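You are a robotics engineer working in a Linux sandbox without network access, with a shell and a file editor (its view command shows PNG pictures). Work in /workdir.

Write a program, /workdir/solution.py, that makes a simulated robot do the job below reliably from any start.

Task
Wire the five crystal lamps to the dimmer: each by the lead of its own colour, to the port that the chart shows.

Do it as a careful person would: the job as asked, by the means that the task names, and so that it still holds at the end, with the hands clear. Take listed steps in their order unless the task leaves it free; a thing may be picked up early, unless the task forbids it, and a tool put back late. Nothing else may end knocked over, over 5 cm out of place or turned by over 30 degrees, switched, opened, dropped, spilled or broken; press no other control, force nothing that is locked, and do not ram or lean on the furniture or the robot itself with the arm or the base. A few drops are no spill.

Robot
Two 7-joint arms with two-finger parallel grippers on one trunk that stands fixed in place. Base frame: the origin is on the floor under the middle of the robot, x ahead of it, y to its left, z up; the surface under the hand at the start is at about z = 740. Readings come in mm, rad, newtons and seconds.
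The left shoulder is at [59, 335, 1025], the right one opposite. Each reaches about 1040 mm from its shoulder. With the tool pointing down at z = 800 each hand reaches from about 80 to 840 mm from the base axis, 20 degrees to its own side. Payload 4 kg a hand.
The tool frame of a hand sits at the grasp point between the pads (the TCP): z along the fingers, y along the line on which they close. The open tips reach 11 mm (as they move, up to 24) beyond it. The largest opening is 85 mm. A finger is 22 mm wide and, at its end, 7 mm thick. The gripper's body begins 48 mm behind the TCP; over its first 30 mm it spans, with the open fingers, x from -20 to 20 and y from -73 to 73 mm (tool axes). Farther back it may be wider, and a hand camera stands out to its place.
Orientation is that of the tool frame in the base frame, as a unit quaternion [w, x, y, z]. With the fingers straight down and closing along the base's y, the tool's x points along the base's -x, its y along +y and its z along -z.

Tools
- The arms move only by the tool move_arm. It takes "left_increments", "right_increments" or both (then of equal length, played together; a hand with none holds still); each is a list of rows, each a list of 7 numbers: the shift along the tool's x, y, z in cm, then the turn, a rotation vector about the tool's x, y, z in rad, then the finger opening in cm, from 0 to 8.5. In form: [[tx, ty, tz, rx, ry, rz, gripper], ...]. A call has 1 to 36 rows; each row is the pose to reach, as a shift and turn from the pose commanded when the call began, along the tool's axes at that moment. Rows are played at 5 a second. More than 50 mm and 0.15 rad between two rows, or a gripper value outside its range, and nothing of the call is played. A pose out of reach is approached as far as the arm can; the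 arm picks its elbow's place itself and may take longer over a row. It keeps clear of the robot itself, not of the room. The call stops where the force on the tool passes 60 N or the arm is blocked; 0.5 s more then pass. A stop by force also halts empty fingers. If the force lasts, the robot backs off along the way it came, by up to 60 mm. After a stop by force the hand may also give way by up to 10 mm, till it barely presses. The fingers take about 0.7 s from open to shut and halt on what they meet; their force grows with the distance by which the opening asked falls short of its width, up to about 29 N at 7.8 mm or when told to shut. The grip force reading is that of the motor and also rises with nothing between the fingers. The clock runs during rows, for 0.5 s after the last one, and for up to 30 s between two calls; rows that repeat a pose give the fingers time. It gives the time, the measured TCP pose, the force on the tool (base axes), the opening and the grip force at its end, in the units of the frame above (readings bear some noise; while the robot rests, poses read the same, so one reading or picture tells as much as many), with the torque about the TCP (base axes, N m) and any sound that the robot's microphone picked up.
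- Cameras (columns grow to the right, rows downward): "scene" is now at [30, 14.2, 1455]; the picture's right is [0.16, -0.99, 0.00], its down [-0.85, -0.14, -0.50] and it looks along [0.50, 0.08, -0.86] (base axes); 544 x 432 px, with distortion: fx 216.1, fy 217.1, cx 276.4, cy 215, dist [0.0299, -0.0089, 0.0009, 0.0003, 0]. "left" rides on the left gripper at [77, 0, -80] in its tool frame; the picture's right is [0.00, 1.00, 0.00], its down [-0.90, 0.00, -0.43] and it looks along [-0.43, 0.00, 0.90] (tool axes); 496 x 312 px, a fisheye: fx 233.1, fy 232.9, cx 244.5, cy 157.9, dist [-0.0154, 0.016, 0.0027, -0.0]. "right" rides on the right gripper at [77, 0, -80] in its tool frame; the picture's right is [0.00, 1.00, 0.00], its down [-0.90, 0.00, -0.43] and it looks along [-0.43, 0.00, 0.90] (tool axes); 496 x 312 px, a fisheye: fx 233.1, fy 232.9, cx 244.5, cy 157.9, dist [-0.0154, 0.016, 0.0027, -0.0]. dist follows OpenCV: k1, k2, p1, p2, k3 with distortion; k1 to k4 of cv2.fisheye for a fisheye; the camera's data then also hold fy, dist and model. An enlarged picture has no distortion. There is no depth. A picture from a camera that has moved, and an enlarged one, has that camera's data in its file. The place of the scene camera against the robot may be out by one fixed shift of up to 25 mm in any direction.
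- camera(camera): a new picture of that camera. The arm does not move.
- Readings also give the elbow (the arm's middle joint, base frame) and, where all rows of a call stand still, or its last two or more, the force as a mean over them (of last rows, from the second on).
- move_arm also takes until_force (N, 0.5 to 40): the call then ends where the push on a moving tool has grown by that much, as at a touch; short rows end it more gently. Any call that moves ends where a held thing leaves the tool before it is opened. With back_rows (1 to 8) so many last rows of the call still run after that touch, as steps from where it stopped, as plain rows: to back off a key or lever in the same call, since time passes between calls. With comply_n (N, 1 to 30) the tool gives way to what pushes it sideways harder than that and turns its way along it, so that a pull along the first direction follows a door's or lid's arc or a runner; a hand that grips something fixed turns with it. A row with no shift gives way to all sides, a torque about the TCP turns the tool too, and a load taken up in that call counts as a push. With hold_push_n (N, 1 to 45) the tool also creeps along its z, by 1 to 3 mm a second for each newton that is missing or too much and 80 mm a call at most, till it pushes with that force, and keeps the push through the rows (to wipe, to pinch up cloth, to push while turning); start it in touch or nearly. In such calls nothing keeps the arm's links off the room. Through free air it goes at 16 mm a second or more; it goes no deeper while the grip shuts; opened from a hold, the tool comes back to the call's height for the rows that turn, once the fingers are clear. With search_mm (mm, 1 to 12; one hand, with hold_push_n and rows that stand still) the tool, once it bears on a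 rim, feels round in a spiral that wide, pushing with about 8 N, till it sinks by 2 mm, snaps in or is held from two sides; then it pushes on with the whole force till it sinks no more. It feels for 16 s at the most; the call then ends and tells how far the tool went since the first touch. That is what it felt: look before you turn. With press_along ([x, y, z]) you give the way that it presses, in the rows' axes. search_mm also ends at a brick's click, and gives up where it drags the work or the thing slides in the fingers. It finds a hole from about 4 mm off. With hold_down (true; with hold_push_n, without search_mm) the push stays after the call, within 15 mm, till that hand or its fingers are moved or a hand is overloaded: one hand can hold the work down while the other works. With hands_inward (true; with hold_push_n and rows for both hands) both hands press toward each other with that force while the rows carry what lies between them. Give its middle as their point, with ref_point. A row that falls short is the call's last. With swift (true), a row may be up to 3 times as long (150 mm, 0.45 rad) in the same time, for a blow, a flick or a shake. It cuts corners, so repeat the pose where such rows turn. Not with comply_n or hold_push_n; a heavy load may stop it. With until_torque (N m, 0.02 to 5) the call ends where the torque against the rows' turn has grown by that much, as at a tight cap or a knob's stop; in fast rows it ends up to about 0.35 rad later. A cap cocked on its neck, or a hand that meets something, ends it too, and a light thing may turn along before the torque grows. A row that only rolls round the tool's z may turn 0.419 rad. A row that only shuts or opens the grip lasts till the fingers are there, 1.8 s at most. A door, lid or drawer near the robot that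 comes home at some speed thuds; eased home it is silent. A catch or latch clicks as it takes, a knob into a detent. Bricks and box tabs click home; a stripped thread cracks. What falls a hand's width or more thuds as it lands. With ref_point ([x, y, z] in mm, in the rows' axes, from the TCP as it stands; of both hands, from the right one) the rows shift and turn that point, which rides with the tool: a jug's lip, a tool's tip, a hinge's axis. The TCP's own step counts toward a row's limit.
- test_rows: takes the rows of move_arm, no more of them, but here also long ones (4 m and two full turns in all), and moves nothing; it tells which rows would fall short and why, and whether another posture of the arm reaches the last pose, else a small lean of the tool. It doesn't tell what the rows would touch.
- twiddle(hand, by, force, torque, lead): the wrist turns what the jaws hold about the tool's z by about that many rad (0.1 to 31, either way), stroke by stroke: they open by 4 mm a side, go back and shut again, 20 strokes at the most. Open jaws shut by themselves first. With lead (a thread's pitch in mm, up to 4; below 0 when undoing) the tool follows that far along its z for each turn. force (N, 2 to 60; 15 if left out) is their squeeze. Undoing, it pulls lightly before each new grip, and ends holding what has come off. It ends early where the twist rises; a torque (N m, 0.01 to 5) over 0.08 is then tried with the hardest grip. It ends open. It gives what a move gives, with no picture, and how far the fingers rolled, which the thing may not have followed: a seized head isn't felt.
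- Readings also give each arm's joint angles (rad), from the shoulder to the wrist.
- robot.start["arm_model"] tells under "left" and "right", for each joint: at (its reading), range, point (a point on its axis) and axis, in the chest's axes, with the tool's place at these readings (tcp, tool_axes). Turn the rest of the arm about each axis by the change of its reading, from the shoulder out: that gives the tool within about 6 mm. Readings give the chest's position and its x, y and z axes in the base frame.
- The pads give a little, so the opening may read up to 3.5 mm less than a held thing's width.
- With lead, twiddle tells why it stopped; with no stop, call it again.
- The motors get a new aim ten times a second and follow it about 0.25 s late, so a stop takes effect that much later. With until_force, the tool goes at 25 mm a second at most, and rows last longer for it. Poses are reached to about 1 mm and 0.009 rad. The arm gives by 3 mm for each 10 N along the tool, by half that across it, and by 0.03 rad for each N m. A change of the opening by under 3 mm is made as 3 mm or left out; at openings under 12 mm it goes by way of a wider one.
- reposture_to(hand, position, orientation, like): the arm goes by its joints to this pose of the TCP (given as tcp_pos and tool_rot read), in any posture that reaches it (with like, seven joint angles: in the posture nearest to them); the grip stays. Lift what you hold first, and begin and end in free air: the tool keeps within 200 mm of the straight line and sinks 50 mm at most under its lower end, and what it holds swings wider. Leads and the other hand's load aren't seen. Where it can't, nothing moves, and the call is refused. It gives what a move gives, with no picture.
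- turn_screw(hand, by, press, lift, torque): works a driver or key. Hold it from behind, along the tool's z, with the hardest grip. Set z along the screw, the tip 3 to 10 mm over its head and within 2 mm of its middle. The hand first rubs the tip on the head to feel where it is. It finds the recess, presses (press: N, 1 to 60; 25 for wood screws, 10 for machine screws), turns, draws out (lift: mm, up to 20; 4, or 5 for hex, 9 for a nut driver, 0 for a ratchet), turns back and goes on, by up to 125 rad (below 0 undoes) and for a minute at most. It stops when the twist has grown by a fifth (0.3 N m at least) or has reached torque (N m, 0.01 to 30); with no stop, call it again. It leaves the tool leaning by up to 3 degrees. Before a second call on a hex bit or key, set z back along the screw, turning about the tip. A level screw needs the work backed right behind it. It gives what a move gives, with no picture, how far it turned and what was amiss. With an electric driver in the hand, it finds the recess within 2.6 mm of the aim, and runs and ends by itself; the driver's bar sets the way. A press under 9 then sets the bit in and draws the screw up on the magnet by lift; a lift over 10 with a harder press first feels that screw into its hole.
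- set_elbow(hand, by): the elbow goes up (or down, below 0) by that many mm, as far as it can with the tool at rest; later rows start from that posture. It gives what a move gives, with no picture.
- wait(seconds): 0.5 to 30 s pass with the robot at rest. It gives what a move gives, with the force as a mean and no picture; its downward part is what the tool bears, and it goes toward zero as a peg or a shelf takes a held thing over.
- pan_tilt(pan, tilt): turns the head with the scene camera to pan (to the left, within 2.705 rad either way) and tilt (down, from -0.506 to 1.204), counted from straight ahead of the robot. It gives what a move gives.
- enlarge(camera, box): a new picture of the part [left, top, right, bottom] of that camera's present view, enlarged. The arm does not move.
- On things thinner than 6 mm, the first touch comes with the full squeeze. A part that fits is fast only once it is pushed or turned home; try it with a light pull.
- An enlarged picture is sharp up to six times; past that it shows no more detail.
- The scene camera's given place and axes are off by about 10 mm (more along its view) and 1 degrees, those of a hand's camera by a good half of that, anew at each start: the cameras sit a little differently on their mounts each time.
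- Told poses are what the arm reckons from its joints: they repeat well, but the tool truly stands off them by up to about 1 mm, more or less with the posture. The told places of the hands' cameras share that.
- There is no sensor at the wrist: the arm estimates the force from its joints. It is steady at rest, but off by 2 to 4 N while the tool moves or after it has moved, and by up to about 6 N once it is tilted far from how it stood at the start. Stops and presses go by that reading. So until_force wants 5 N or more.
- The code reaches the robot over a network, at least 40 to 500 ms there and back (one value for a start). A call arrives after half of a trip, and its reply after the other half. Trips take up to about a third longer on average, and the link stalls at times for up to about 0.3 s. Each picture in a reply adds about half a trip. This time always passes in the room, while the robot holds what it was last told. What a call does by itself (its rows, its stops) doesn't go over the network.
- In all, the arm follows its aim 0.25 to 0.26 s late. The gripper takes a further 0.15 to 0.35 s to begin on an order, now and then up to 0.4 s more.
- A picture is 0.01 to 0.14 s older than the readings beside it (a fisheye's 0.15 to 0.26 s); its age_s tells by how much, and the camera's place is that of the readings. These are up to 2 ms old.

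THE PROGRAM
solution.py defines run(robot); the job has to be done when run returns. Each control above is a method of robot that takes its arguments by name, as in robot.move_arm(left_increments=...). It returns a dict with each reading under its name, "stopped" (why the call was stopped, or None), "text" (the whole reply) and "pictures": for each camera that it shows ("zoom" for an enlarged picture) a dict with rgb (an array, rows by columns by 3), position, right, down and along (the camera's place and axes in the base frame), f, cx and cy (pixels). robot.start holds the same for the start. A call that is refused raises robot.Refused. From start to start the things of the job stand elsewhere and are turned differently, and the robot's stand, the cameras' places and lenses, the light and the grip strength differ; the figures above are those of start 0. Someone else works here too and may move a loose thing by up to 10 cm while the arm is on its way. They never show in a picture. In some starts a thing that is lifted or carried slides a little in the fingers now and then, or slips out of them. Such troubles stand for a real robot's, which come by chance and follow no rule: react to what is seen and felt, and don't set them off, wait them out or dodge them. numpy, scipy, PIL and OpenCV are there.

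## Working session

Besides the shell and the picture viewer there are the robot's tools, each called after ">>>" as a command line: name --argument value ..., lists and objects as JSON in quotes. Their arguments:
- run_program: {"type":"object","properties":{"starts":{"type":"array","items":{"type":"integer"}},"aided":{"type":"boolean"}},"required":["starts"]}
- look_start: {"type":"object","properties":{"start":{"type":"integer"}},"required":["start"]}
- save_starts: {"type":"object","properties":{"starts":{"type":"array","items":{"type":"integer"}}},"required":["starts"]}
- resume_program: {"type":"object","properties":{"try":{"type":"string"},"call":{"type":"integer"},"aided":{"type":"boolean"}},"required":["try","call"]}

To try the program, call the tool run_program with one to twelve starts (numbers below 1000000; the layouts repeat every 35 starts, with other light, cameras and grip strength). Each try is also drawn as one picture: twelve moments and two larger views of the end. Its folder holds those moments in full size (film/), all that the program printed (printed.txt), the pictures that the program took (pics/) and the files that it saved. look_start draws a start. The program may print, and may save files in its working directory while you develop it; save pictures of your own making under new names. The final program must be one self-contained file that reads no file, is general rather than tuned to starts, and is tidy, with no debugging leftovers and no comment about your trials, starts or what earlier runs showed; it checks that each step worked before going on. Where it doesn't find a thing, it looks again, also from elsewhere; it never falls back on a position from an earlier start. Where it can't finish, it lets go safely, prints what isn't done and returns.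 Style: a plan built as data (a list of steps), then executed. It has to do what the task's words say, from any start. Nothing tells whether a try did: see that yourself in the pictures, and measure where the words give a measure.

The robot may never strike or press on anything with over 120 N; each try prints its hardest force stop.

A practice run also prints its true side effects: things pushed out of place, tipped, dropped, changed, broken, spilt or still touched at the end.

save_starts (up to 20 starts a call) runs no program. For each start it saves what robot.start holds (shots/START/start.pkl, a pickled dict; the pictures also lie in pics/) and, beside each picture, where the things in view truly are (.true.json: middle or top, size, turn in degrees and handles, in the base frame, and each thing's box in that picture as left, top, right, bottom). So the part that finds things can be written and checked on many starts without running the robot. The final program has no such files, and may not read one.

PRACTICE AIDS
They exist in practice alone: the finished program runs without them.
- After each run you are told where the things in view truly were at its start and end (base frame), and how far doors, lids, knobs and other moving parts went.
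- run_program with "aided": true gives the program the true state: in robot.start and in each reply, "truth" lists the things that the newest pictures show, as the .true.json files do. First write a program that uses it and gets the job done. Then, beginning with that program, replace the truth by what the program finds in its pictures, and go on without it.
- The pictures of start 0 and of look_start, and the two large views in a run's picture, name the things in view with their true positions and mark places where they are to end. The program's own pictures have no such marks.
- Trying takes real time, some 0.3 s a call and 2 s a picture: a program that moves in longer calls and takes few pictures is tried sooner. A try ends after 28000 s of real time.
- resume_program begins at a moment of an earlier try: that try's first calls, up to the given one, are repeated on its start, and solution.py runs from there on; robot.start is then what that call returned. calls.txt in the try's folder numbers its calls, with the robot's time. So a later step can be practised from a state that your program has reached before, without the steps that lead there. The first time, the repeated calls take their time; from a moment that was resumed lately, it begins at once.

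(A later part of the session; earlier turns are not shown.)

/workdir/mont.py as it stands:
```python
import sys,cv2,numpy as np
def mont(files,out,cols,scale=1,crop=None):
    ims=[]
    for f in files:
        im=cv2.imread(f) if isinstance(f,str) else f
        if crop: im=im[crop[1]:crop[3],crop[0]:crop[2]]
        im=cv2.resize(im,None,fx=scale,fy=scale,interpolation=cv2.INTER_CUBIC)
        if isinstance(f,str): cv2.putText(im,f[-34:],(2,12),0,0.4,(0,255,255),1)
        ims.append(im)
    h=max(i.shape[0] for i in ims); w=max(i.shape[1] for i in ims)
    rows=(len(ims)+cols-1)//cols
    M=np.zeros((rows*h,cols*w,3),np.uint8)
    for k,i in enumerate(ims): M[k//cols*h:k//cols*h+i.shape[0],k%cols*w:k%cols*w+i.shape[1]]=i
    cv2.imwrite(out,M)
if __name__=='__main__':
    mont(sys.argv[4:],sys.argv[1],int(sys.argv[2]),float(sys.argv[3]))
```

```bash
cd /workdir && ls && cat src/a_head.py src/b_rig.py
```

```text
base.py
cal1.py
e1.py
e2.py
e3.py
e4.py
e5.py
ld.py
mont.py
pics
runs
shots
solution.py
src
start0
t1.py
v
"""Wire five crystal lamps to a dimmer, each by the lead of its colour, to the port on the chart.

The head camera reads the chart and keeps track of the leads. The hand cameras, calibrated on the
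dimmer's ports, measure sockets and plugs. Lengths are in mm, angles in rad, in the base frame.
"""
from dataclasses import dataclass
from itertools import product

import cv2
import numpy as np
from scipy import ndimage
from scipy.optimize import least_squares, linear_sum_assignment, minimize
from scipy.spatial.transform import Rotation

HANDS = ("left", "right")
SIDE = {"left": 1, "right": -1}
UP = np.array([0.0, 0.0, 1.0])

# The things of the job.
TABLE = 740.0
SOCKET_Z = TABLE + 30.0
PORT_PITCH = 36.0
PLUG_RADIUS = 7.0
PLUG_Z = TABLE + PLUG_RADIUS
BODY, PIN, CONE = 31.0, 9.0, 10.0
COLOURS = ("purple", "orange", "blue", "white", "green")
HUES = {"purple": (0.45, 0.89), "orange": (0.72, -0.69), "blue": (-0.62, 0.78), "green": (-0.68, -0.73)}


class Trouble(Exception):
    """A step did not come off; it may be tried again after a fresh look."""


# ---------------------------------------------------------------------------------- geometry

def heading(yaw):
    return np.array([np.cos(yaw), np.sin(yaw), 0.0])


def leftward(yaw):
    return np.array([-np.sin(yaw), np.cos(yaw), 0.0])


def wrap(angle):
    return (angle + np.pi) % (2 * np.pi) - np.pi


def at_height(point, z):
    return np.array([point[0], point[1], z])


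def flat_distance(a, b):
    return float(np.hypot(a[0] - b[0], a[1] - b[1]))


def tool_axes(yaw=0.0, tilt=0.0, roll=0.0):
    """Fingers down and tilted toward the heading yaw, the camera behind them, rolled about that heading."""
    return Rotation.from_euler("ZXY", [yaw, roll, np.pi - tilt]).as_matrix()


def sample(image, uv):
    """Bilinear values of a one-channel image at pixel places (..., 2); zero outside."""
    return ndimage.map_coordinates(image, [uv[..., 1], uv[..., 0]], order=1, cval=0.0)


class Shot:
    """A picture without distortion. `fix` corrects the told camera pose: a shift and a turn, in its axes."""

    def __init__(self, picture, fix):
        self.rgb = np.asarray(picture["rgb"])
        self.f = float(picture["f"])
        self.centre = np.array([picture["cx"], picture["cy"]], float)
        self.told = told_pose(picture)
        self.correct(fix)

    def correct(self, fix):
        self.position, self.axes = corrected(self.told, fix)
        return self

    def project(self, points):
        v = (np.asarray(points, float) - self.position) @ self.axes
        return v[..., :2] / np.maximum(v[..., 2:], 1.0) * self.f + self.centre

    def hit(self, uv, z):
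        """Where the rays through these pixels meet the level z."""
        xy = (np.asarray(uv, float) - self.centre) / self.f
        ray = np.concatenate([xy, np.ones_like(xy[..., :1])], -1) @ self.axes.T
        return self.position + ray * (z - self.position[2]) / ray[..., 2:]

    def scale(self, point):
        """Pixels for each mm at this point."""
        return self.f / float((point - self.position) @ self.axes[:, 2])

    def warp(self, points):
        """The picture's colours at a grid of points, and which of these it shows."""
        uv = self.project(points).astype(np.float32)
        height, width = self.rgb.shape[:2]
        shown = (uv > 1).all(-1) & (uv[..., 0] < width - 2) & (uv[..., 1] < height - 2)
        return cv2.remap(self.rgb, uv, None, cv2.INTER_LINEAR, borderMode=cv2.BORDER_REPLICATE), shown


def told_pose(picture):
    axes = np.array([picture["right"], picture["down"], picture["along"]], float).T
    return np.array(picture["position"], float), axes


def corrected(pose, fix):
    position, axes = pose
    return position + axes @ fix[:3], axes @ Rotation.from_rotvec(fix[3:]).as_matrix()


# ---------------------------------------------------------------------------------- the robot

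class Rig:
    """Moves to poses in the base frame, and aimed pictures."""

    def __init__(self, robot):
        self.robot = robot
        self.reading = robot.start
        self.lens = robot.start["pictures"]
        self.aim = {hand: self.pose(hand) for hand in HANDS}
        self.opening = {hand: self.width(hand) for hand in HANDS}
        self.fix = {camera: np.zeros(6) for camera in HANDS + ("scene",)}
        self.head = told_pose(self.lens["scene"])
        self.mount, self.shoulder = {}, {}
        chest = np.array(robot.start["chest position"])
        for hand in HANDS:
            (tcp, tool), (position, axes) = self.pose(hand), told_pose(self.lens[hand])
            self.mount[hand] = tool.T @ (position - tcp), tool.T @ axes
            self.shoulder[hand] = chest + robot.start["arm_model"][hand]["point"][1]

    def pose(self, hand):
        w, x, y, z = self.reading[hand + "_tool_rot"]
        return np.array(self.reading[hand + "_tcp_pos"], float), Rotation.from_quat([x, y, z, w]).as_matrix()

    def width(self, hand):
        return self.reading[hand + "_gripper_width"]

    def force(self, hand):
        return np.array(self.reading[hand + "_force"], float)

    def overreach(self, hand, position, axes):
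        """By how much the wrist would lie beyond the arm's comfortable reach."""
        return float(np.linalg.norm(position - WRIST * axes[:, 2] - self.shoulder[hand])) - REACH

    def within_reach(self, hand, position, axes):
        """This position, drawn in toward the shoulder as far as needed."""
        position = np.array(position, float)
        while self.overreach(hand, position, axes) > 0:
            inward = at_height(self.shoulder[hand] - position, 0.0)
            position += 5 * inward / np.linalg.norm(inward)
        return position

    def move(self, hand, *poses, opening=None, step=45.0, rest=0, **options):
        """Go straight through these poses, (position, axes) each. Returns the reply of the last call."""
        if opening is not None:
            self.opening[hand] = opening
        path, (position, axes) = [], self.aim[hand]
        for goal, goal_axes in poses:
            turn = Rotation.from_matrix(axes.T @ goal_axes).as_rotvec()
            count = int(max(1, np.ceil(np.linalg.norm(goal - position) / step), np.ceil(np.linalg.norm(turn) / 0.13)))
            for share in np.arange(1, count + 1) / count:
                path.append((position + share * (goal - position),
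                             axes @ Rotation.from_rotvec(share * turn).as_matrix()))
            position, axes = path[-1]
        path += [(position, axes)] * (rest if path else max(rest, 1))
        while path:
            part, path = path[:30], path[30:]
            origin, frame = self.aim[hand]
            grip = float(np.clip(self.opening[hand], 0, 85)) / 10
            rows = [[*(frame.T @ (p - origin) / 10).tolist(),
                     *Rotation.from_matrix(frame.T @ r).as_rotvec().tolist(), grip] for p, r in part]
            self.reading = self.robot.move_arm(**{hand + "_increments": rows}, **options)
            self.aim[hand] = self.pose(hand) if self.reading["stopped"] else part[-1]
            if self.reading["stopped"]:
                break
        return self.reading

    def travel(self, hand, *poses, **options):
        """A move through free air, which has to arrive."""
        for _ in range(3):
            reply = self.move(hand, *poses, **options)
            if reply["stopped"]:
                raise Trouble(f"the {hand} hand was stopped: {reply['stopped']}")
            (position, axes), (goal, goal_axes) = self.pose(hand), self.aim[hand]
            if (np.linalg.norm(position - goal) < 1.6
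                    and Rotation.from_matrix(axes.T @ goal_axes).magnitude() < 0.02):
                return
            self.aim[hand], poses = (position, axes), [(goal, goal_axes)]
        raise Trouble(f"the {hand} hand fell short of its pose")

    def turn_head(self, pan, tilt):
        self.reading = self.robot.pan_tilt(pan=float(pan), tilt=float(tilt))
        self.head = told_pose(self.robot.camera(camera="scene")["pictures"]["scene"])

    def look(self, camera, points):
        """An enlarged picture that takes in these points."""
        pose, lens = self.head, self.lens[camera]
        if camera != "scene":
            (tcp, tool), (offset, axes) = self.pose(camera), self.mount[camera]
            pose = tcp + tool @ offset, tool @ axes
        position, axes = corrected(pose, self.fix[camera])
        v = (np.asarray(points, float) - position) @ axes
        radius = np.maximum(np.hypot(v[:, 0], v[:, 1]), 1e-6)
        spread = radius / v[:, 2] if camera == "scene" else np.arctan2(radius, v[:, 2])
        uv = v[:, :2] * (lens["f"] * spread / radius)[:, None] + [lens["cx"], lens["cy"]]
        size = np.array(lens["rgb"].shape[1::-1])
        low = np.clip(np.floor(uv.min(0)), 0, size - 40)
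        high = np.clip(np.ceil(uv.max(0)), low + 40, size)
        reply = self.robot.enlarge(camera=camera, box=[int(n) for n in (*low, *high)])
        return Shot(reply["pictures"]["zoom"], self.fix[camera])


def block(centre, yaw, along, across, height=(0.0, 0.0)):
    """The corners of a box, given by its spans ahead of, left of and above a point."""
    return np.array([centre + a * heading(yaw) + b * leftward(yaw) + c * UP
                     for a, b, c in product(along, across, height)])
```

```bash
cd /workdir && cat src/c_maps.py src/d_find.py src/dev.py ld.py
```

```text
# ---------------------------------------------------------------------------------- maps and colours

class Map:
    """What pictures show of a plane: rows run along `first`, columns along `second`, `cell` mm apart."""

    def __init__(self, shots, centre, first, second, rows, columns, cell=1.0):
        self.shots, self.cell = shots, cell
        self.origin = centre + rows[0] * first + columns[0] * second
        self.basis = np.array([second, first])
        size = [int((span[1] - span[0]) / cell) + 1 for span in (columns, rows)]
        self.points = self.world(np.stack(np.meshgrid(np.arange(size[0]), np.arange(size[1])), -1))
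        self.rgb, self.shown = colours_at(shots, self.points)

    @classmethod
    def level(cls, shots, centre, along, across, yaw=0.0, cell=1.0):
        return cls(shots, centre, heading(yaw), leftward(yaw), along, across, cell)

    def world(self, uv):
        return self.origin + self.cell * np.asarray(uv, float) @ self.basis

    def pixel(self, points):
        return (np.asarray(points, float) - self.origin) @ self.basis.T / self.cell

    def at(self, layer, points):
        return sample(layer.astype(np.float32), self.pixel(points))

    def covered(self, corners):
        """Where a convex thing with these corners appears on this level map."""
        eye = self.shots[0].position
        rays = corners - eye
        shadow = eye + rays * (self.origin[2] - eye[2]) / np.minimum(rays[:, 2:], -20.0)
        mask = np.zeros(self.shown.shape, np.uint8)
        cv2.fillConvexPoly(mask, cv2.convexHull(np.round(self.pixel(shadow)).astype(np.int32)), 1)
        return mask > 0


def colours_at(shots, points):
    """Colours at a grid of points from the first picture that shows each, matched in exposure."""
    rgb, shown = shots[0].warp(points)
    rgb = rgb.astype(np.float32)
    for shot in shots[1:]:
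        other, also = shot.warp(points)
        both = shown & also
        gain = np.median((rgb[both] + 1) / (other[both] + 1.0), 0) if both.sum() > 200 else 1.0
        rgb[also & ~shown] = other[also & ~shown] * gain
        shown = shown | also
    return rgb, shown


def disc(diameter):
    size = int(round(diameter)) | 1
    return cv2.getStructuringElement(cv2.MORPH_ELLIPSE, (size, size))


def morph(image, operation, diameter):
    if image.dtype == bool:
        return cv2.morphologyEx(image.astype(np.uint8), operation, disc(diameter)) > 0
    return cv2.morphologyEx(image, operation, disc(diameter))


def ramp(value, low, high):
    return np.clip((value - low) / (high - low), 0.0, 1.0).astype(np.float32)


def circle(radius, count):
    angles = np.arange(count) * 2 * np.pi / count
    return radius * np.stack([np.cos(angles), np.sin(angles)], -1)


def around(image, offsets):
    """The image's values at each of these offsets from every pixel."""
    size = image.shape[::-1]
    return np.array([cv2.warpAffine(image, np.array([[1, 0, -du], [0, 1, -dv]], np.float32), size,
                                    borderMode=cv2.BORDER_REPLICATE) for du, dv in offsets])


class Tones:
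    """Log brightness and log colour ratios of an image that has `scale` pixels for each mm."""

    def __init__(self, rgb, scale=1.0):
        log = np.log(cv2.GaussianBlur(rgb.astype(np.float32), (0, 0), 0.6) + 10)
        self.scale = scale
        self.light = log.mean(-1)
        self.chroma = np.dstack([log[..., 0] - log[..., 1], log[..., 2] - log[..., 1]])
        pale = (np.abs(self.chroma).max(-1) < 0.45) & (self.light > np.log(55))
        pale = pale if pale.sum() > 50 else np.ones_like(pale)
        greenish = pale & (self.chroma[..., 0] <= np.percentile(self.chroma[pale][:, 0], 60))
        self.table_light = float(np.median(self.light[greenish]))
        self.chroma -= np.median(self.chroma[greenish], 0)
        self.strength = np.linalg.norm(self.chroma, axis=-1)

    def likeness(self, colour):
        """From 0 to 1: how much each pixel looks like a lead of this colour on the table."""
        if colour == "white":
            size = int(20 * self.scale) | 1
            ground = cv2.morphologyEx(np.maximum(self.light, self.table_light - 0.5), cv2.MORPH_OPEN,
                                      np.ones((size, size), np.uint8))
            raised = self.light - np.maximum(ground, self.table_light - 0.3)
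            return (ramp(raised + self.chroma[..., 0], 0.12, 0.30) * ramp(self.strength, 0.45, 0.30)
                    * ramp(self.chroma[..., 0], 0.02, 0.07))
        along = self.chroma @ np.array(HUES[colour], np.float32)
        return ramp(along, 0.16, 0.44) * ramp(along / np.maximum(self.strength, 1e-3), 0.74, 0.86)


# ---------------------------------------------------------------------------------- finding things

@dataclass
class Fixture:
    """A lamp or the dimmer: the middle of its sockets, and the heading in which plugs go in."""
    centre: np.ndarray
    yaw: float
    is_dimmer: bool = False

    def socket(self, port=3):
        return self.centre + (3 - port) * PORT_PITCH * leftward(self.yaw)

    def boxes(self):
        """Spans ahead of, left of and above its centre that enclose it."""
        if self.is_dimmer:
            return [((0, 110), (-100, 100), (-30, 38))]
        return [((0, 130), (-39, 39), (-30, 26)), ((30, 130), (-45, 45), (26, 172))]

    def distance(self, points):
        local = (points - self.centre) @ np.array([heading(self.yaw), leftward(self.yaw), UP]).T
        return np.min([np.linalg.norm(local - np.clip(local, *np.array(box).T), axis=-1)
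                       for box in self.boxes()], 0)


@dataclass
class Plug:
    """A plug: the middle of its body, and the unit vector from there to its pin."""
    centre: np.ndarray
    axis: np.ndarray

    @property
    def yaw(self):
        return float(np.arctan2(self.axis[1], self.axis[0]))

    @property
    def tip(self):
        return self.centre + (BODY / 2 + PIN) * self.axis


def find_dimmer(shots):
    """The dimmer in the head camera's pictures: a dark box, placed by its front foot."""
    view = Map.level(shots, np.array([0.0, 0.0, TABLE]), (300, 1100), (-600, 600), cell=2.0)
    tones = Tones(view.rgb)
    dark = (tones.light < tones.table_light - 0.55) & (tones.strength < 0.4) & view.shown
    dark = morph(morph(dark, cv2.MORPH_CLOSE, 6), cv2.MORPH_OPEN, 22)
    best = None
    for contour in cv2.findContours(dark.astype(np.uint8), cv2.RETR_EXTERNAL, cv2.CHAIN_APPROX_NONE)[0]:
        corners = view.world(cv2.boxPoints(cv2.minAreaRect(contour)))
        a, b = min(zip(corners, np.roll(corners, 1, 0)), key=lambda edge: edge[0][0] + edge[1][0])
        area = cv2.contourArea(contour) * view.cell ** 2
        misfit = abs(np.linalg.norm(a - b) / 215 - 1) + abs(area / 37000 - 1)
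        if misfit < 0.7 and (best is None or misfit < best[0]):
            left = (a - b) * np.sign(a[1] - b[1])
            best = misfit, Fixture(at_height((a + b) / 2, SOCKET_Z), float(np.arctan2(-left[0], left[1])), True)


def refine_dimmer(shots, dimmer):
    """The dimmer placed by the row of five rings nearest to a rough estimate."""
    view = Map.level(shots, dimmer.centre, (-50, 50), (-125, 125), dimmer.yaw, cell=0.5)
    light = Tones(view.rgb).light
    ring = np.sort(around(light, circle(9.0, 8)), 0)[:5].mean(0)
    ringness = ring - np.maximum(light, around(light, circle(19.0, 12)).max(0))
    trials = [Fixture(dimmer.centre + a * heading(dimmer.yaw) + b * leftward(dimmer.yaw), dimmer.yaw + turn, True)
              for a, b, turn in product(np.arange(-14, 15), np.arange(-17, 18), np.arange(-0.16, 0.17, 0.016))]
    centres, yaws = np.array([t.centre for t in trials]), np.array([t.yaw for t in trials])
    lefts = np.stack([-np.sin(yaws), np.cos(yaws), 0 * yaws], -1)
    scores = sum(view.at(np.maximum(ringness, -0.1), centres + k * PORT_PITCH * lefts) for k in range(-2, 3))
    return trials[int(np.argmax(scores))]


def find_lamps(shots, dimmer, colours=COLOURS):
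    """Lamps by colour in the head camera's pictures: a dark hole in grey stone, under a crystal."""
    view = Map.level(shots, dimmer.centre, (-190, 190), (-680, 680))
    tones = Tones(view.rgb)
    stone = around(tones.light, circle(8.0, 12))
    depth = stone.min(0) - cv2.GaussianBlur(tones.light, (0, 0), 1.0) - 0.5 * stone.std(0)
    plain = cv2.blur(tones.strength, (21, 21)) < 0.33
    depth[~(plain & morph(view.shown, cv2.MORPH_ERODE, 20)) | (stone.min(0) < tones.table_light - 0.6)] = 0
    depth[dimmer.distance(view.points) < 12] = 0
    peaks = np.argwhere((depth > 0.22) & (depth == morph(depth, cv2.MORPH_DILATE, 41)))
    if len(peaks) < len(colours):
        return {}
    holes = view.world(peaks[:, ::-1])
    behind = np.array([[[72.0, y, z] for y in range(-40, 41, 2)] for z in range(44, 90, 2)])
    table = Tones(view.rgb[view.shown][None, ::7])
    scores = np.zeros((len(colours), len(holes)))
    for k, hole in enumerate(holes):
        rgb, shown = colours_at(shots, hole + behind)
        log = np.log(rgb + 10)
        chroma = np.dstack([log[..., 0] - log[..., 1], log[..., 2] - log[..., 1]])
        strength = np.linalg.norm(chroma, axis=-1)
        for i, colour in enumerate(colours):
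            if colour == "white":
                like = (strength < 0.3) & (log.mean(-1) > table.table_light - 0.1)
                share = 0.5 * (like & shown).mean() - (strength > 0.4).mean()
            else:
                share = ((chroma @ HUES[colour] > np.maximum(0.35, 0.8 * strength)) & shown).mean()
            scores[i, k] = min(share, 0.4) + 0.5 * depth[tuple(peaks[k])] if share > 0.1 else -1.0
    return {colours[i]: Fixture(holes[k], 0.0) for i, k in zip(*linear_sum_assignment(-scores)) if scores[i, k] > 0}


def read_chart(shot):
    """The port of each colour: the chart has one bar for each, with port 1 at the top."""
    tones = Tones(shot.rgb)
    unit = shot.f / 950
    bars = {}
    for colour in HUES:
        mask = tones.likeness(colour) > 0.5
        thin = (mask & ~morph(morph(mask, cv2.MORPH_OPEN, 17 * unit), cv2.MORPH_DILATE, 5)).astype(np.uint8)
        long = cv2.morphologyEx(thin, cv2.MORPH_OPEN, np.ones((max(2, int(3 * unit)), int(24 * unit)), np.uint8))
        count, _, stats, centres = cv2.connectedComponentsWithStats(long)
        bars[colour] = [(centres[k], stats[k]) for k in range(1, count) if stats[k, 2] > 45 * unit]
    for choice in product(*bars.values()):
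        middles = np.array([centre for centre, _ in choice])
        gaps = np.diff(np.sort(middles[:, 1]))
        steps = np.round(gaps / max(np.median(gaps), 1.0) - 0.1).clip(1)
        pitch = gaps.sum() / steps.sum()
        if (np.ptp(middles[:, 0]) > 50 * unit or steps.sum() > 4 or not 25 * unit < pitch < 70 * unit
                or np.abs(gaps / steps / pitch - 1).max() > 0.25):
            continue
        order = np.argsort(middles[:, 1])
        ports = 1 + np.concatenate([[0], np.cumsum(steps)])
        if steps.sum() == 3:
            # The white bar is the first or the last: a dark number plate above tells which.
            top, stats = choice[order[0]]
            plate = np.array([stats[0] - 0.5 * pitch, top[1] - 1.05 * pitch]) + circle(0.3 * pitch, 16)
            ports += np.median(sample(tones.light, plate)) < tones.table_light - 0.5
        chart = {list(HUES)[k]: int(port) for k, port in zip(order, ports)}
        chart["white"] = 15 - sum(chart.values())
        return chart
    return None


def spot_plugs(view, like):
    """Plugs on a level map with this likeness to their colour: (score, Plug), the clearest first."""
    cell = view.cell
    thick = cv2.blur(like, (int(9 / cell),) * 2) > 0.62
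    slim = cv2.blur(like, (int(45 / cell),) * 2) < 0.5
    stride = int(round(1.5 / cell))
    seeds = stride * np.argwhere((morph(thick, cv2.MORPH_DILATE, 9 / cell) & slim)[::stride, ::stride])[:, ::-1]
    if not len(seeds):
        return []
    parts = [(1.0, like, product(range(-13, 14, 3), (-4.5, 0, 4.5))),
             (-1.0, like, product(range(-12, 13, 6), (-12, 12))),
             (-0.5, like, product((19, 22, 26), (-4, 4))),
             (-0.3, like, product((-21, -26), (-7, 7))),
             (0.5, morph(like, cv2.MORPH_DILATE, 3 / cell), product((-19, -23, -27, -31, -35), (0,)))]
    parts = [(weight, layer, np.array(list(points), float)) for weight, layer, points in parts]
    yaws = np.arange(48) * np.pi / 24
    scores = np.zeros((len(yaws), len(seeds)))
    for k, yaw in enumerate(yaws):
        turn = np.array([heading(yaw), leftward(yaw)]) @ view.basis.T / cell
        for weight, layer, points in parts:
            scores[k] += weight * sample(layer, seeds[:, None] + points @ turn).mean(1)
    found = []
    while scores.max() > 0.8:
        k, i = np.unravel_index(np.argmax(scores), scores.shape)
        found.append((float(scores[k, i]), Plug(view.world(seeds[i]), heading(yaws[k]))))
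        along = np.abs((view.world(seeds) - found[-1][1].centre) @ np.array([heading(yaws[k]), leftward(yaws[k])]).T)
        scores[:, (along[:, 0] < 30) & (along[:, 1] < 11)] = 0
    return found


import pickle as _pk, json as _js
_log = {"n": 0, "truth": None, "tag": ""}
def _hook(robot):
    class R:
        start = robot.start; Refused = robot.Refused
        def __getattr__(s, k):
            fn = getattr(robot, k)
            def call(**a):
                r = fn(**a); _log["calls"] = _log.get("calls", 0) + 1; _log["t"] = r.get("time_s", _log.get("t"))
                if "truth" in r and k == "enlarge": _log["truth"] = r["truth"]
                return r
            return call
    return R()
_look = Rig.look
def _dlook(self, camera, points):
    import sys
    s = _look(self, camera, points); _log["n"] += 1
    who = sys._getframe(1).f_code.co_name
    s.name = f"s{_log['n']:03d}_{who}_{camera}"; s.truth = _log["truth"]
    _pk.dump(dict(png=cv2.imencode('.png', s.rgb[..., ::-1])[1], f=s.f, centre=s.centre, told=s.told, fix=self.fix[camera].copy(), truth=_log["truth"], camera=camera,
                  pose=None if camera == "scene" else self.pose(camera), call=_log.get("calls"), points=np.array(points), tag=_log["tag"],
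                  width=None if camera == "scene" else self.width(camera)), open(s.name + ".pkl", "wb"))
    return s
Rig.look = _dlook
import pickle,glob,cv2,numpy as np,os
def src(*names):
    g={'__name__':'sol'}
    import sys,types
    m=types.ModuleType('sol'); sys.modules['sol']=m
    for f in sorted(glob.glob('/workdir/src/[a-z]_*.py')): exec(compile(open(f).read(),f,'exec'),m.__dict__)
    return m
S=src()
def load(f):
    d=pickle.load(open(f,'rb')); p,R=d['told']
    s=S.Shot(dict(rgb=cv2.imdecode(d['png'],1)[...,::-1].copy(),f=d['f'],cx=d['centre'][0],cy=d['centre'][1],position=p,right=R[:,0],down=R[:,1],along=R[:,2]),d['fix'])
    s.d=d; s.truth=d['truth']; s.file=f; return s
def shots(run,pat='*'): return [load(f) for f in sorted(glob.glob(f'/workdir/runs/{run}/s[0-9]*{pat}*.pkl'))]
def bgr(s): return np.ascontiguousarray((s.rgb if hasattr(s,'rgb') else s)[...,::-1])
from mont import mont
```

```bash
cd /workdir && cat cal1.py e5.py t1.py; ls runs
```

```text
from base import *
from scipy.optimize import least_squares
import glob
def cam(z,d=np.zeros(6)):
    R=np.array([z['right'],z['down'],z['along']]).T
    return z['position']+R@d[:3],R@Rot.from_rotvec(d[3:]).as_matrix()
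def proj(z,P,d=np.zeros(6)):
    p,R=cam(z,d); v=(np.asarray(P,float)-p)@R
    return v[...,:2]/v[...,2:]*z['f']+[z['cx'],z['cy']]
def back(z,uv,Z,d):
    p,R=cam(z,d); r=R@np.array([(uv[0]-z['cx'])/z['f'],(uv[1]-z['cy'])/z['f'],1]); return p+r*(Z-p[2])/r[2]
def rings(z):
    g=cv2.GaussianBlur(cv2.cvtColor(z['rgb'],cv2.COLOR_RGB2GRAY),(0,0),.7)
    m=(g>85).astype(np.uint8)
    cs,hi=cv2.findContours(m,cv2.RETR_CCOMP,cv2.CHAIN_APPROX_NONE); out=[]
    for c,h in zip(cs,hi[0]):
        if h[3]<0 and h[2]>=0 and 30<len(c)<150:
            e=cv2.fitEllipse(c); 
            if abs(cv2.contourArea(c)/(np.pi/4*e[1][0]*e[1][1])-1)<.03 and cv2.contourArea(cs[h[2]])>.2*cv2.contourArea(c): out.append(e)
    return out
Z=[pickle.load(open(f,'rb')) for f in sorted(glob.glob('runs/004_start0/z*.pkl'))]
def ports(x): return np.array([x[:3]+np.array([-np.sin(x[3]),np.cos(x[3]),0])*x[4]*(2-k) for k in range(5)])
D={}
for h in('left','right'):
    x0=np.array([605,39,765,-.14,36]+[0]*6); obs=[]
    for t,c,box,z,l in Z:
        if c!=h or t!='cal': continue
        z=z['pictures']['zoom']; pr=proj(z,ports(x0))
        for e in rings(z):
            dd=np.linalg.norm(pr-e[0],axis=1); k=dd.argmin()
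            if dd[k]<32: obs.append((z,k,np.array(e[0]),e[1]))
    f=lambda x:np.concatenate([proj(z,ports(x)[k],x[5:])-u for z,k,u,_ in obs])
    s=least_squares(f,x0,loss='soft_l1'); print(h,len(obs),s.x.round(4),f(s.x).std(),np.abs(f(s.x)).max())
    print(np.sqrt(np.diag(np.linalg.inv(s.jac.T@s.jac))).round(4)*f(s.x).std())
    D[h]=s.x[5:]
    z,k,u,e=obs[-3]; print(e, max(e)*((ports(s.x)[k]-z['position'])@z['along'])/z['f'])
d=D['right']
z=Z[-1][3]['pictures']['zoom']; im=z['rgb']
for uv,Zz in [((225,410),747),((225,354),747),((225,138),747),((225,65),747),((178,250),747),((273,250),747),((207,380),747),((245,380),747),((197,134),747),((258,134),747),((209,66),747),((248,66),747),((213,20),747),((241,20),747)]: print(uv,back(z,uv,Zz,d).round(1))
for i in(-3,-2):
    z=Z[i][3]['pictures']['zoom']; g=cv2.cvtColor(z['rgb'],cv2.COLOR_RGB2GRAY)
    n,lab,st,ce=cv2.connectedComponentsWithStats((g<75).astype(np.uint8))
    for k in range(1,n):
        if 100<st[k,4]<900 and abs(ce[k][0]-240)<30: print(st[k],[back(z,ce[k],Zz,d).round(1) for Zz in(762,764,766,768,770)],z['f'])
z=Z[-3][3]['pictures']['zoom']
for uv,Zz in [((110,153),740),((374,167),740),((75,296),790),((393,311),790),((75,296),796),((393,311),796)]: print(back(z,uv,Zz,d).round(1))
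WRIST, REACH = 310., 712.
def run(robot):
    rig=Rig(_hook(robot))
    for h in HANDS: rig.travel(h,(np.array([380,480*SIDE[h],1050.]),tool_axes(.4*SIDE[h])),opening=85)
    rig.turn_head(0,.95)
    for y in (400,0,-400): rig.look('scene',block(np.array([0,y,TABLE]),0,(330,900),(-210,210)))
    rig.look('scene',block(np.array([800,-20,TABLE]),0,(-100,100),(-300,300),(30,400)))
    print(rig.reading['text'])
from ld import *
import time
for run in sorted(glob.glob('runs/007_*')):
    L=shots(run[5:]); tr={(t['name'],tuple(t['centre'])):t for s in L for t in s.truth}; tr=list(tr.values())
    t0=time.time(); sh=[L[1],L[0],L[2]]
    d=S.find_dimmer(sh); d2=S.refine_dimmer(sh,d); lamps=S.find_lamps(sh+[L[3]],d2)
    def face(t,l): return np.array(t['centre'][:2])-l*S.heading(np.radians(t['yaw']+90))[:2]
    off=0
    nm=dict(orange='salt',white='selenite',purple='amethyst',blue='agate',green='onyx')
    print(run[9:],(d.centre-d2.centre)[:2].round(),round(np.degrees(d.yaw)),round(np.degrees(d2.yaw)),[(c[0],(l.centre-d2.centre)[:2].round().astype(int).tolist()) for c,l in lamps.items()],list((S.read_chart(L[3]) or {}).items())==[('purple',1),('orange',2),('blue',3),('green',5),('white',4)])
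    v=S.Map.level(sh,S.at_height(d2.centre,747),(-340,120),(-620,620)); to=S.Tones(v.rgb)
    hid=~v.shown
    for f in [d2,*lamps.values()]:
        for b in f.boxes(): hid|=v.covered(S.block(f.centre,f.yaw,*b))
    out=[];ims=[]
    for c in S.COLOURS:
        like=to.likeness(c)*~hid; ims.append(like)
        for sc,p in S.spot_plugs(v,like):
            m=[t for t in tr if t['name']==c+' plug' and np.hypot(*(p.centre[:2]-off-t['centre'][:2]))<45]
            out.append((c[0],round(sc,2),int(np.degrees(S.wrap(p.yaw-np.radians(m[0]['yaw']+90)))) if m else ('FALSE',p.centre[:2].round())))
    print('   ',out,round(time.time()-t0,1))
    for P in [l.centre for l in lamps.values()]+[d2.socket(k) for k in range(1,6)]:
        q=sh[0].position+(P-sh[0].position)*(747-sh[0].position[2])/(770-sh[0].position[2]); cv2.circle(v.rgb,tuple(v.pixel(q).round().astype(int).tolist()),9,(255,0,0),1)
    cv2.imwrite(f'v/o_{run[14:]}.png',np.hstack([bgr(v.rgb.clip(0,255).astype(np.uint8))[::-1,::-1],(np.dstack([ims[0]+ims[2]+ims[3],ims[4]+ims[3]+.5*ims[1],ims[1]+ims[0]+ims[3]]).clip(0,1)*255).astype(np.uint8)[::-1,::-1]]))
002_start1
003_start0
004_start0
005_start0
006_start0
007_start1
007_start11
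007_start14
007_start16
007_start17
007_start2
007_start3
007_start5
007_start6
007_start7
007_start8
007_start9
```

View /workdir/v/o_16.png

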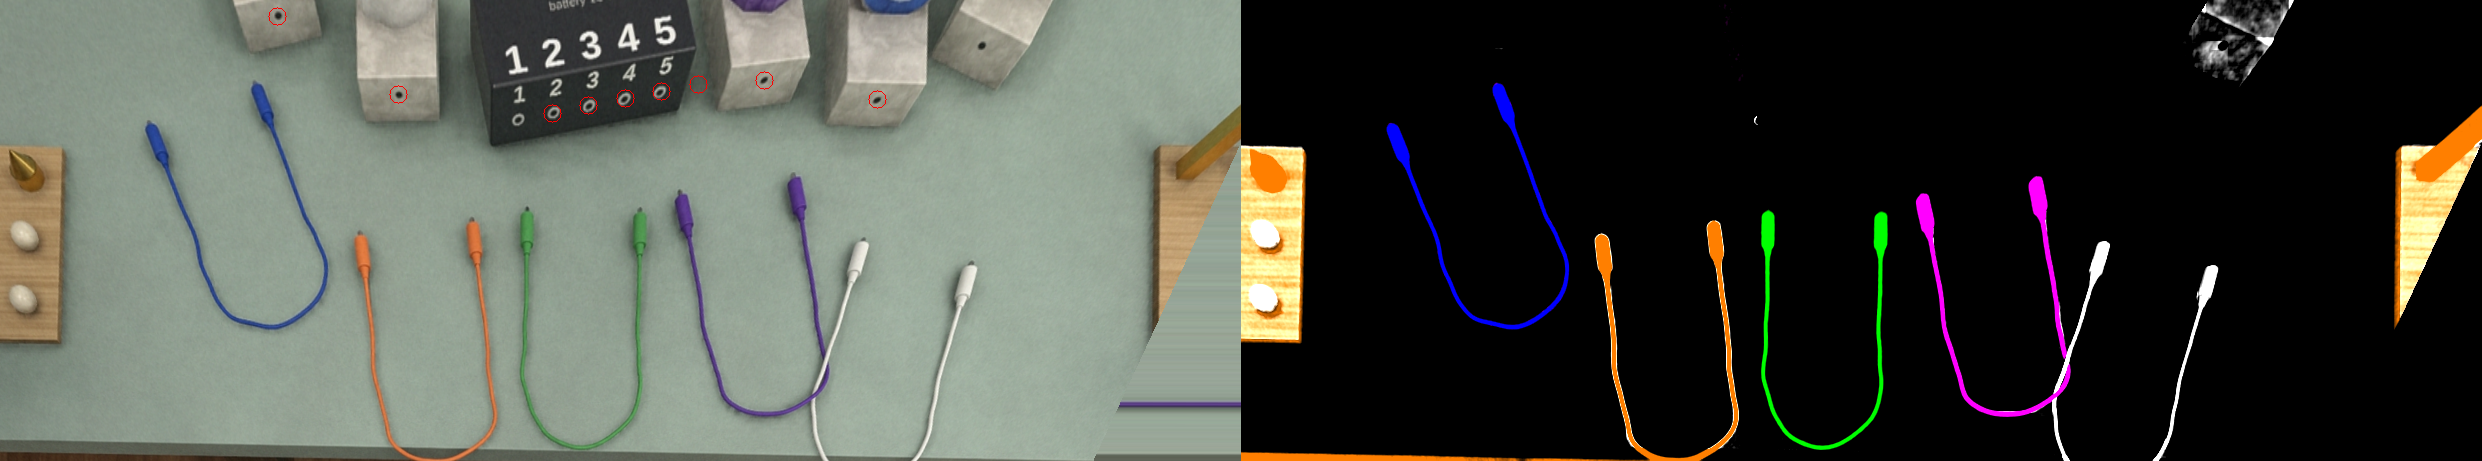

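View /workdir/start0/pics/000_scene.png

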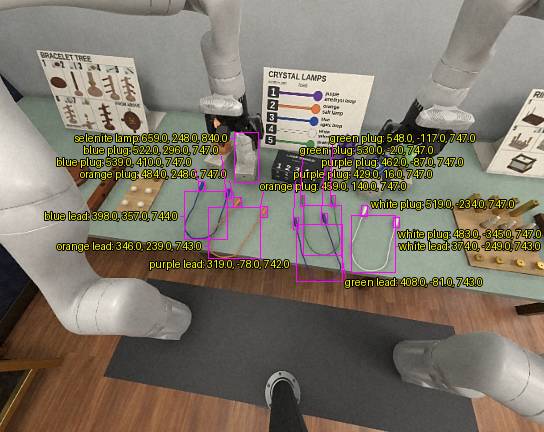

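```bash
cd /workdir && cat e4.py base.py; ls runs/004_start0 runs/005_start0 runs/006_start0 | head -120 | tr '\n' ' '
```

```text
def show(r,h,t): print(t,r['time_s'],str(r['stopped'])[:60],r[h+'_tcp_pos'],r[h+'_force'],r[h+'_gripper_width'],r[h+'_grasp_force'],[l for l in r['text'].split('\n') if not l.startswith(('left','right','chest','head','time'))])
def tr(r,n): print([(t['name'],t['centre'],t.get('yaw'),t.get('tilt'),t.get('size')) for t in r['truth'] if n+' plug' in t['name'] or 'lamp' in t['name']]); return r
def run(robot):
    b=B(robot); h='left'
    b.r.start['pictures']={**robot.camera(camera='left')['pictures'],**robot.camera(camera='scene')['pictures']}
    b.scene=b.r.start['pictures']['scene']
    b.go(left=([570,370,830],toolR(0,.26),85))
    r=tr(b.look(h,[620,370,770],70,'lamp'),'orange')
    L=[t for t in r['truth'] if 'salt' in t['name']][0]
    yaw=np.radians(-17); a=np.array([np.cos(yaw),np.sin(yaw),0]); C=np.array([501,258,747.]); R=toolR(yaw,.17)
    p=C-3*a-R[:,2]*19.3
    b.go(left=(p+[0,0,40],R,30))
    r=b.go(left=(p,R,30),hold=1); show(r,h,'down')
    r=b.go(left=(p,R,0)); show(r,h,'shut')
    r=b.go(left=(p+[0,0,60],R,0)); show(r,h,'up')
    yaw=np.radians(L['yaw']+90); a=np.array([np.cos(yaw),np.sin(yaw),0]); n=np.array([-a[1],a[0],0]);R=toolR(yaw,.17); S=np.array(L['centre'])-65*a; S[2]=770
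    p=S-28*a-R[:,2]*19.3
    r=b.go(left=(p-15*a+[0,0,40],R,0))
    r=b.go(left=(p-10*a,R,0),hold=1); show(r,h,'front'); tr(b.look(h,S-25*a,40,'front'),'orange')
    for off in (6,3.5,2,1,0):
        b.cmd[h]=b.pose(h); r=b.go(left=(p-4*a+off*n,R,0),hold=1); show(r,h,f'front {off}')
        r=b.go(left=(p+16*a+off*n,R,0),step=2,until_force=20); show(r,h,'push'); tr(b.look(h,S-15*a,30,'in'),'orange')
        if 'snap' in r['text']: break
    for k in range(8):
        r=b.go(left=(b.cmd[h][0]-1.5*a,R,0),hold=2); show(r,h,'pull')
    tr(b.look(h,S-15*a,30,'in'),'orange')
    b.cmd[h]=b.pose(h); r=b.go(left=(p-4*a+[0,0,3],R,0),hold=1); show(r,h,'front')
    r=robot.move_arm(left_increments=[[0]*7]*5,hold_push_n=20,search_mm=5,press_along=list(map(float,R.T@a))); show(r,h,'search'); b.last=r;b.cmd[h]=b.pose(h)
    tr(b.look(h,S-15*a,30,'in'),'orange')
    r=b.go(left=(b.cmd[h][0]+20*a,R,0),step=2,until_force=38); show(r,h,'shove'); tr(b.look(h,S-15*a,30,'in'),'orange')
    r=b.go(left=(None,R,28),hold=2);show(r,h,'open')
    r=b.go(left=(p+[0,0,60],R,28)); tr(b.look(h,S-15*a,50,'after'),'orange')
    b.go(left=([400,400,1000],toolR(),85)); b.look('scene',[500,200,750],250)
import numpy as np, cv2, pickle, json
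from scipy.spatial.transform import Rotation as Rot
def qmat(q): return Rot.from_quat([q[1],q[2],q[3],q[0]]).as_matrix()
def toolR(yaw=0.,tilt=0.,roll=0.):
    return (Rot.from_euler('z',yaw)*Rot.from_euler('x',roll)*Rot.from_euler('y',np.pi-tilt)).as_matrix()
class B:
    def __init__(s,robot):
        s.r=robot; s.last=robot.start
        s.cmd={h:(np.array(s.last[h+'_tcp_pos']),qmat(s.last[h+'_tool_rot'])) for h in('left','right')}
        s.g={h:s.last[h+'_gripper_width'] for h in('left','right')}
    def pose(s,h): return np.array(s.last[h+'_tcp_pos']),qmat(s.last[h+'_tool_rot'])
    def rows(s,h,p,R,g,n):
        p0,R0=s.cmd[h]
        d=R0.T@(p-p0)/10; w=Rot.from_matrix(R0.T@R).as_rotvec()
        return [[*map(float,d*k/n),*map(float,w*k/n),float(min(g,85)/10)] for k in range(1,n+1)]
    def go(s,step=40,hold=0,**kw):
        tg={h:kw.pop(h) for h in('left','right') if h in kw}
        n=1
        for h,t in tg.items():
            p,R,g=t
            p=s.cmd[h][0] if p is None else np.array(p,float); R=s.cmd[h][1] if R is None else R; g=s.g[h] if g is None else g
            tg[h]=(p,R,g)
            n=max(n,int(np.ceil(np.linalg.norm(p-s.cmd[h][0])/step)),int(np.ceil(Rot.from_matrix(s.cmd[h][1].T@R).magnitude()/.13)))
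        a={}
        for h,t in tg.items():
            r=s.rows(h,*t,n); a[h+'_increments']=r+[r[-1]]*hold
        s.last=s.r.move_arm(**a,**kw)
        for h,t in tg.items():
            s.cmd[h]=t[:2] if not(s.last['stopped'] or kw) else s.pose(h); s.g[h]=t[2]
        return s.last
    def look(s,cam,P,r,tag=None):
        c=s.campose(cam); v=c[1].T@(np.array(P,float)-c[0]); k=s.r.start['pictures'][cam]
        if cam=='scene': u=v[:2]/v[2]; sc=r/v[2]
        else:
            th=np.arctan2(np.hypot(*v[:2]),v[2]); u=v[:2]/max(np.hypot(*v[:2]),1e-9)*th; sc=r/np.linalg.norm(v)
        x,y=k['cx']+k['f']*u[0],k['cy']+k['f']*u[1]; w=k['f']*sc; H,W=k['rgb'].shape[:2]
        box=[int(max(0,x-w)),int(max(0,y-w)),int(min(W,x+w)),int(min(H,y+w))]
        z=s.r.enlarge(camera=cam,box=box); s.n=getattr(s,'n',0)+1
        pickle.dump((tag,cam,box,z,{k:v for k,v in s.last.items() if k!='pictures'}),open(f'z{s.n:03d}.pkl','wb'))
        return z
    def campose(s,cam):
        k=s.r.start['pictures'][cam]; Rc=np.array([k['right'],k['down'],k['along']]).T
        if cam=='scene':
            k=s.scene; return k['position'],np.array([k['right'],k['down'],k['along']]).T
        p0,R0=np.array(s.r.start[cam+'_tcp_pos']),qmat(s.r.start[cam+'_tool_rot']); p,R=s.pose(cam)
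        return p+R@R0.T@(k['position']-p0),R@R0.T@Rc
runs/004_start0: calls.txt film film.png pics printed.txt solution.py z001.pkl z002.pkl z003.pkl z004.pkl z005.pkl z006.pkl z007.pkl z008.pkl z009.pkl z010.pkl z011.pkl z012.pkl z013.pkl z014.pkl z015.pkl z016.pkl z017.pkl z018.pkl z019.pkl  runs/005_start0: calls.txt film film.png pics printed.txt solution.py z001.pkl z002.pkl z003.pkl z004.pkl z005.pkl z006.pkl z007.pkl z008.pkl z009.pkl z010.pkl  runs/006_start0: calls.txt film film.png pics printed.txt solution.py z001.pkl z002.pkl z003.pkl z004.pkl z005.pkl z006.pkl z007.pkl z008.pkl z009.pkl z010.pkl z011.pkl z012.pkl 
```

```bash
cd /workdir && cat e2.py | head -40; cat mont.py; python3 mont.py v/a.png 5 0.7 $(ls runs/004_start0/pics/*zoom*.png | sed -n '1,8p;15,19p') $(ls runs/005_start0/pics/*zoom*.png | sed -n '2,3p')
```

```text
def run(robot):
    b=B(robot); D=np.array([605,39,765.])
    for h,s in(('left',1),('right',-1)):
        o='right' if h=='left' else 'left'
        b.go(**{h:([480,100*s,900],toolR(),85),o:([400,-400*s,1000],toolR(),85)})
        for yaw,tilt,roll,d in [(0,.3,0,(-30,0,50)),(.6,.3,0,(-30,-20,50)),(-.6,.3,0,(-30,20,50)),(0,0,0,(-60,0,70)),(0,.6,0,(-60,0,60)),(0,.3,.4,(-60,0,80)),(0,.3,-.4,(-60,0,80)),(0,.4,0,(-120,0,120))]:
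            r=b.go(**{h:(D+d+[-20,0,10],toolR(yaw-.14,tilt,roll),85)},hold=1); print(r['stopped'],r[h+'_tcp_pos'])
            b.look(h,D,95,'cal')
    b.go(right=([530,-250,830],toolR(0,.3),85)); b.look('right',[588,-253,765],60,'lamp')
    b.go(right=([550,-250,800],toolR(0,.3),85)); b.look('right',[588,-253,765],60,'lamp')
    b.go(right=([500,-200,900],toolR(0,0),85));b.go(right=([490,-80,830],toolR(.28,-.3),85)); b.look('right',[462,-87,747],35,'plug')
    b.go(right=([400,-400,1000],toolR(),85))
import sys,cv2,numpy as np
def mont(files,out,cols,scale=1,crop=None):
    ims=[]
    for f in files:
        im=cv2.imread(f) if isinstance(f,str) else f
        if crop: im=im[crop[1]:crop[3],crop[0]:crop[2]]
        im=cv2.resize(im,None,fx=scale,fy=scale,interpolation=cv2.INTER_CUBIC)
        if isinstance(f,str): cv2.putText(im,f[-34:],(2,12),0,0.4,(0,255,255),1)
        ims.append(im)
    h=max(i.shape[0] for i in ims); w=max(i.shape[1] for i in ims)
    rows=(len(ims)+cols-1)//cols
    M=np.zeros((rows*h,cols*w,3),np.uint8)
    for k,i in enumerate(ims): M[k//cols*h:k//cols*h+i.shape[0],k%cols*w:k%cols*w+i.shape[1]]=i
    cv2.imwrite(out,M)
if __name__=='__main__':
    mont(sys.argv[4:],sys.argv[1],int(sys.argv[2]),float(sys.argv[3]))
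```

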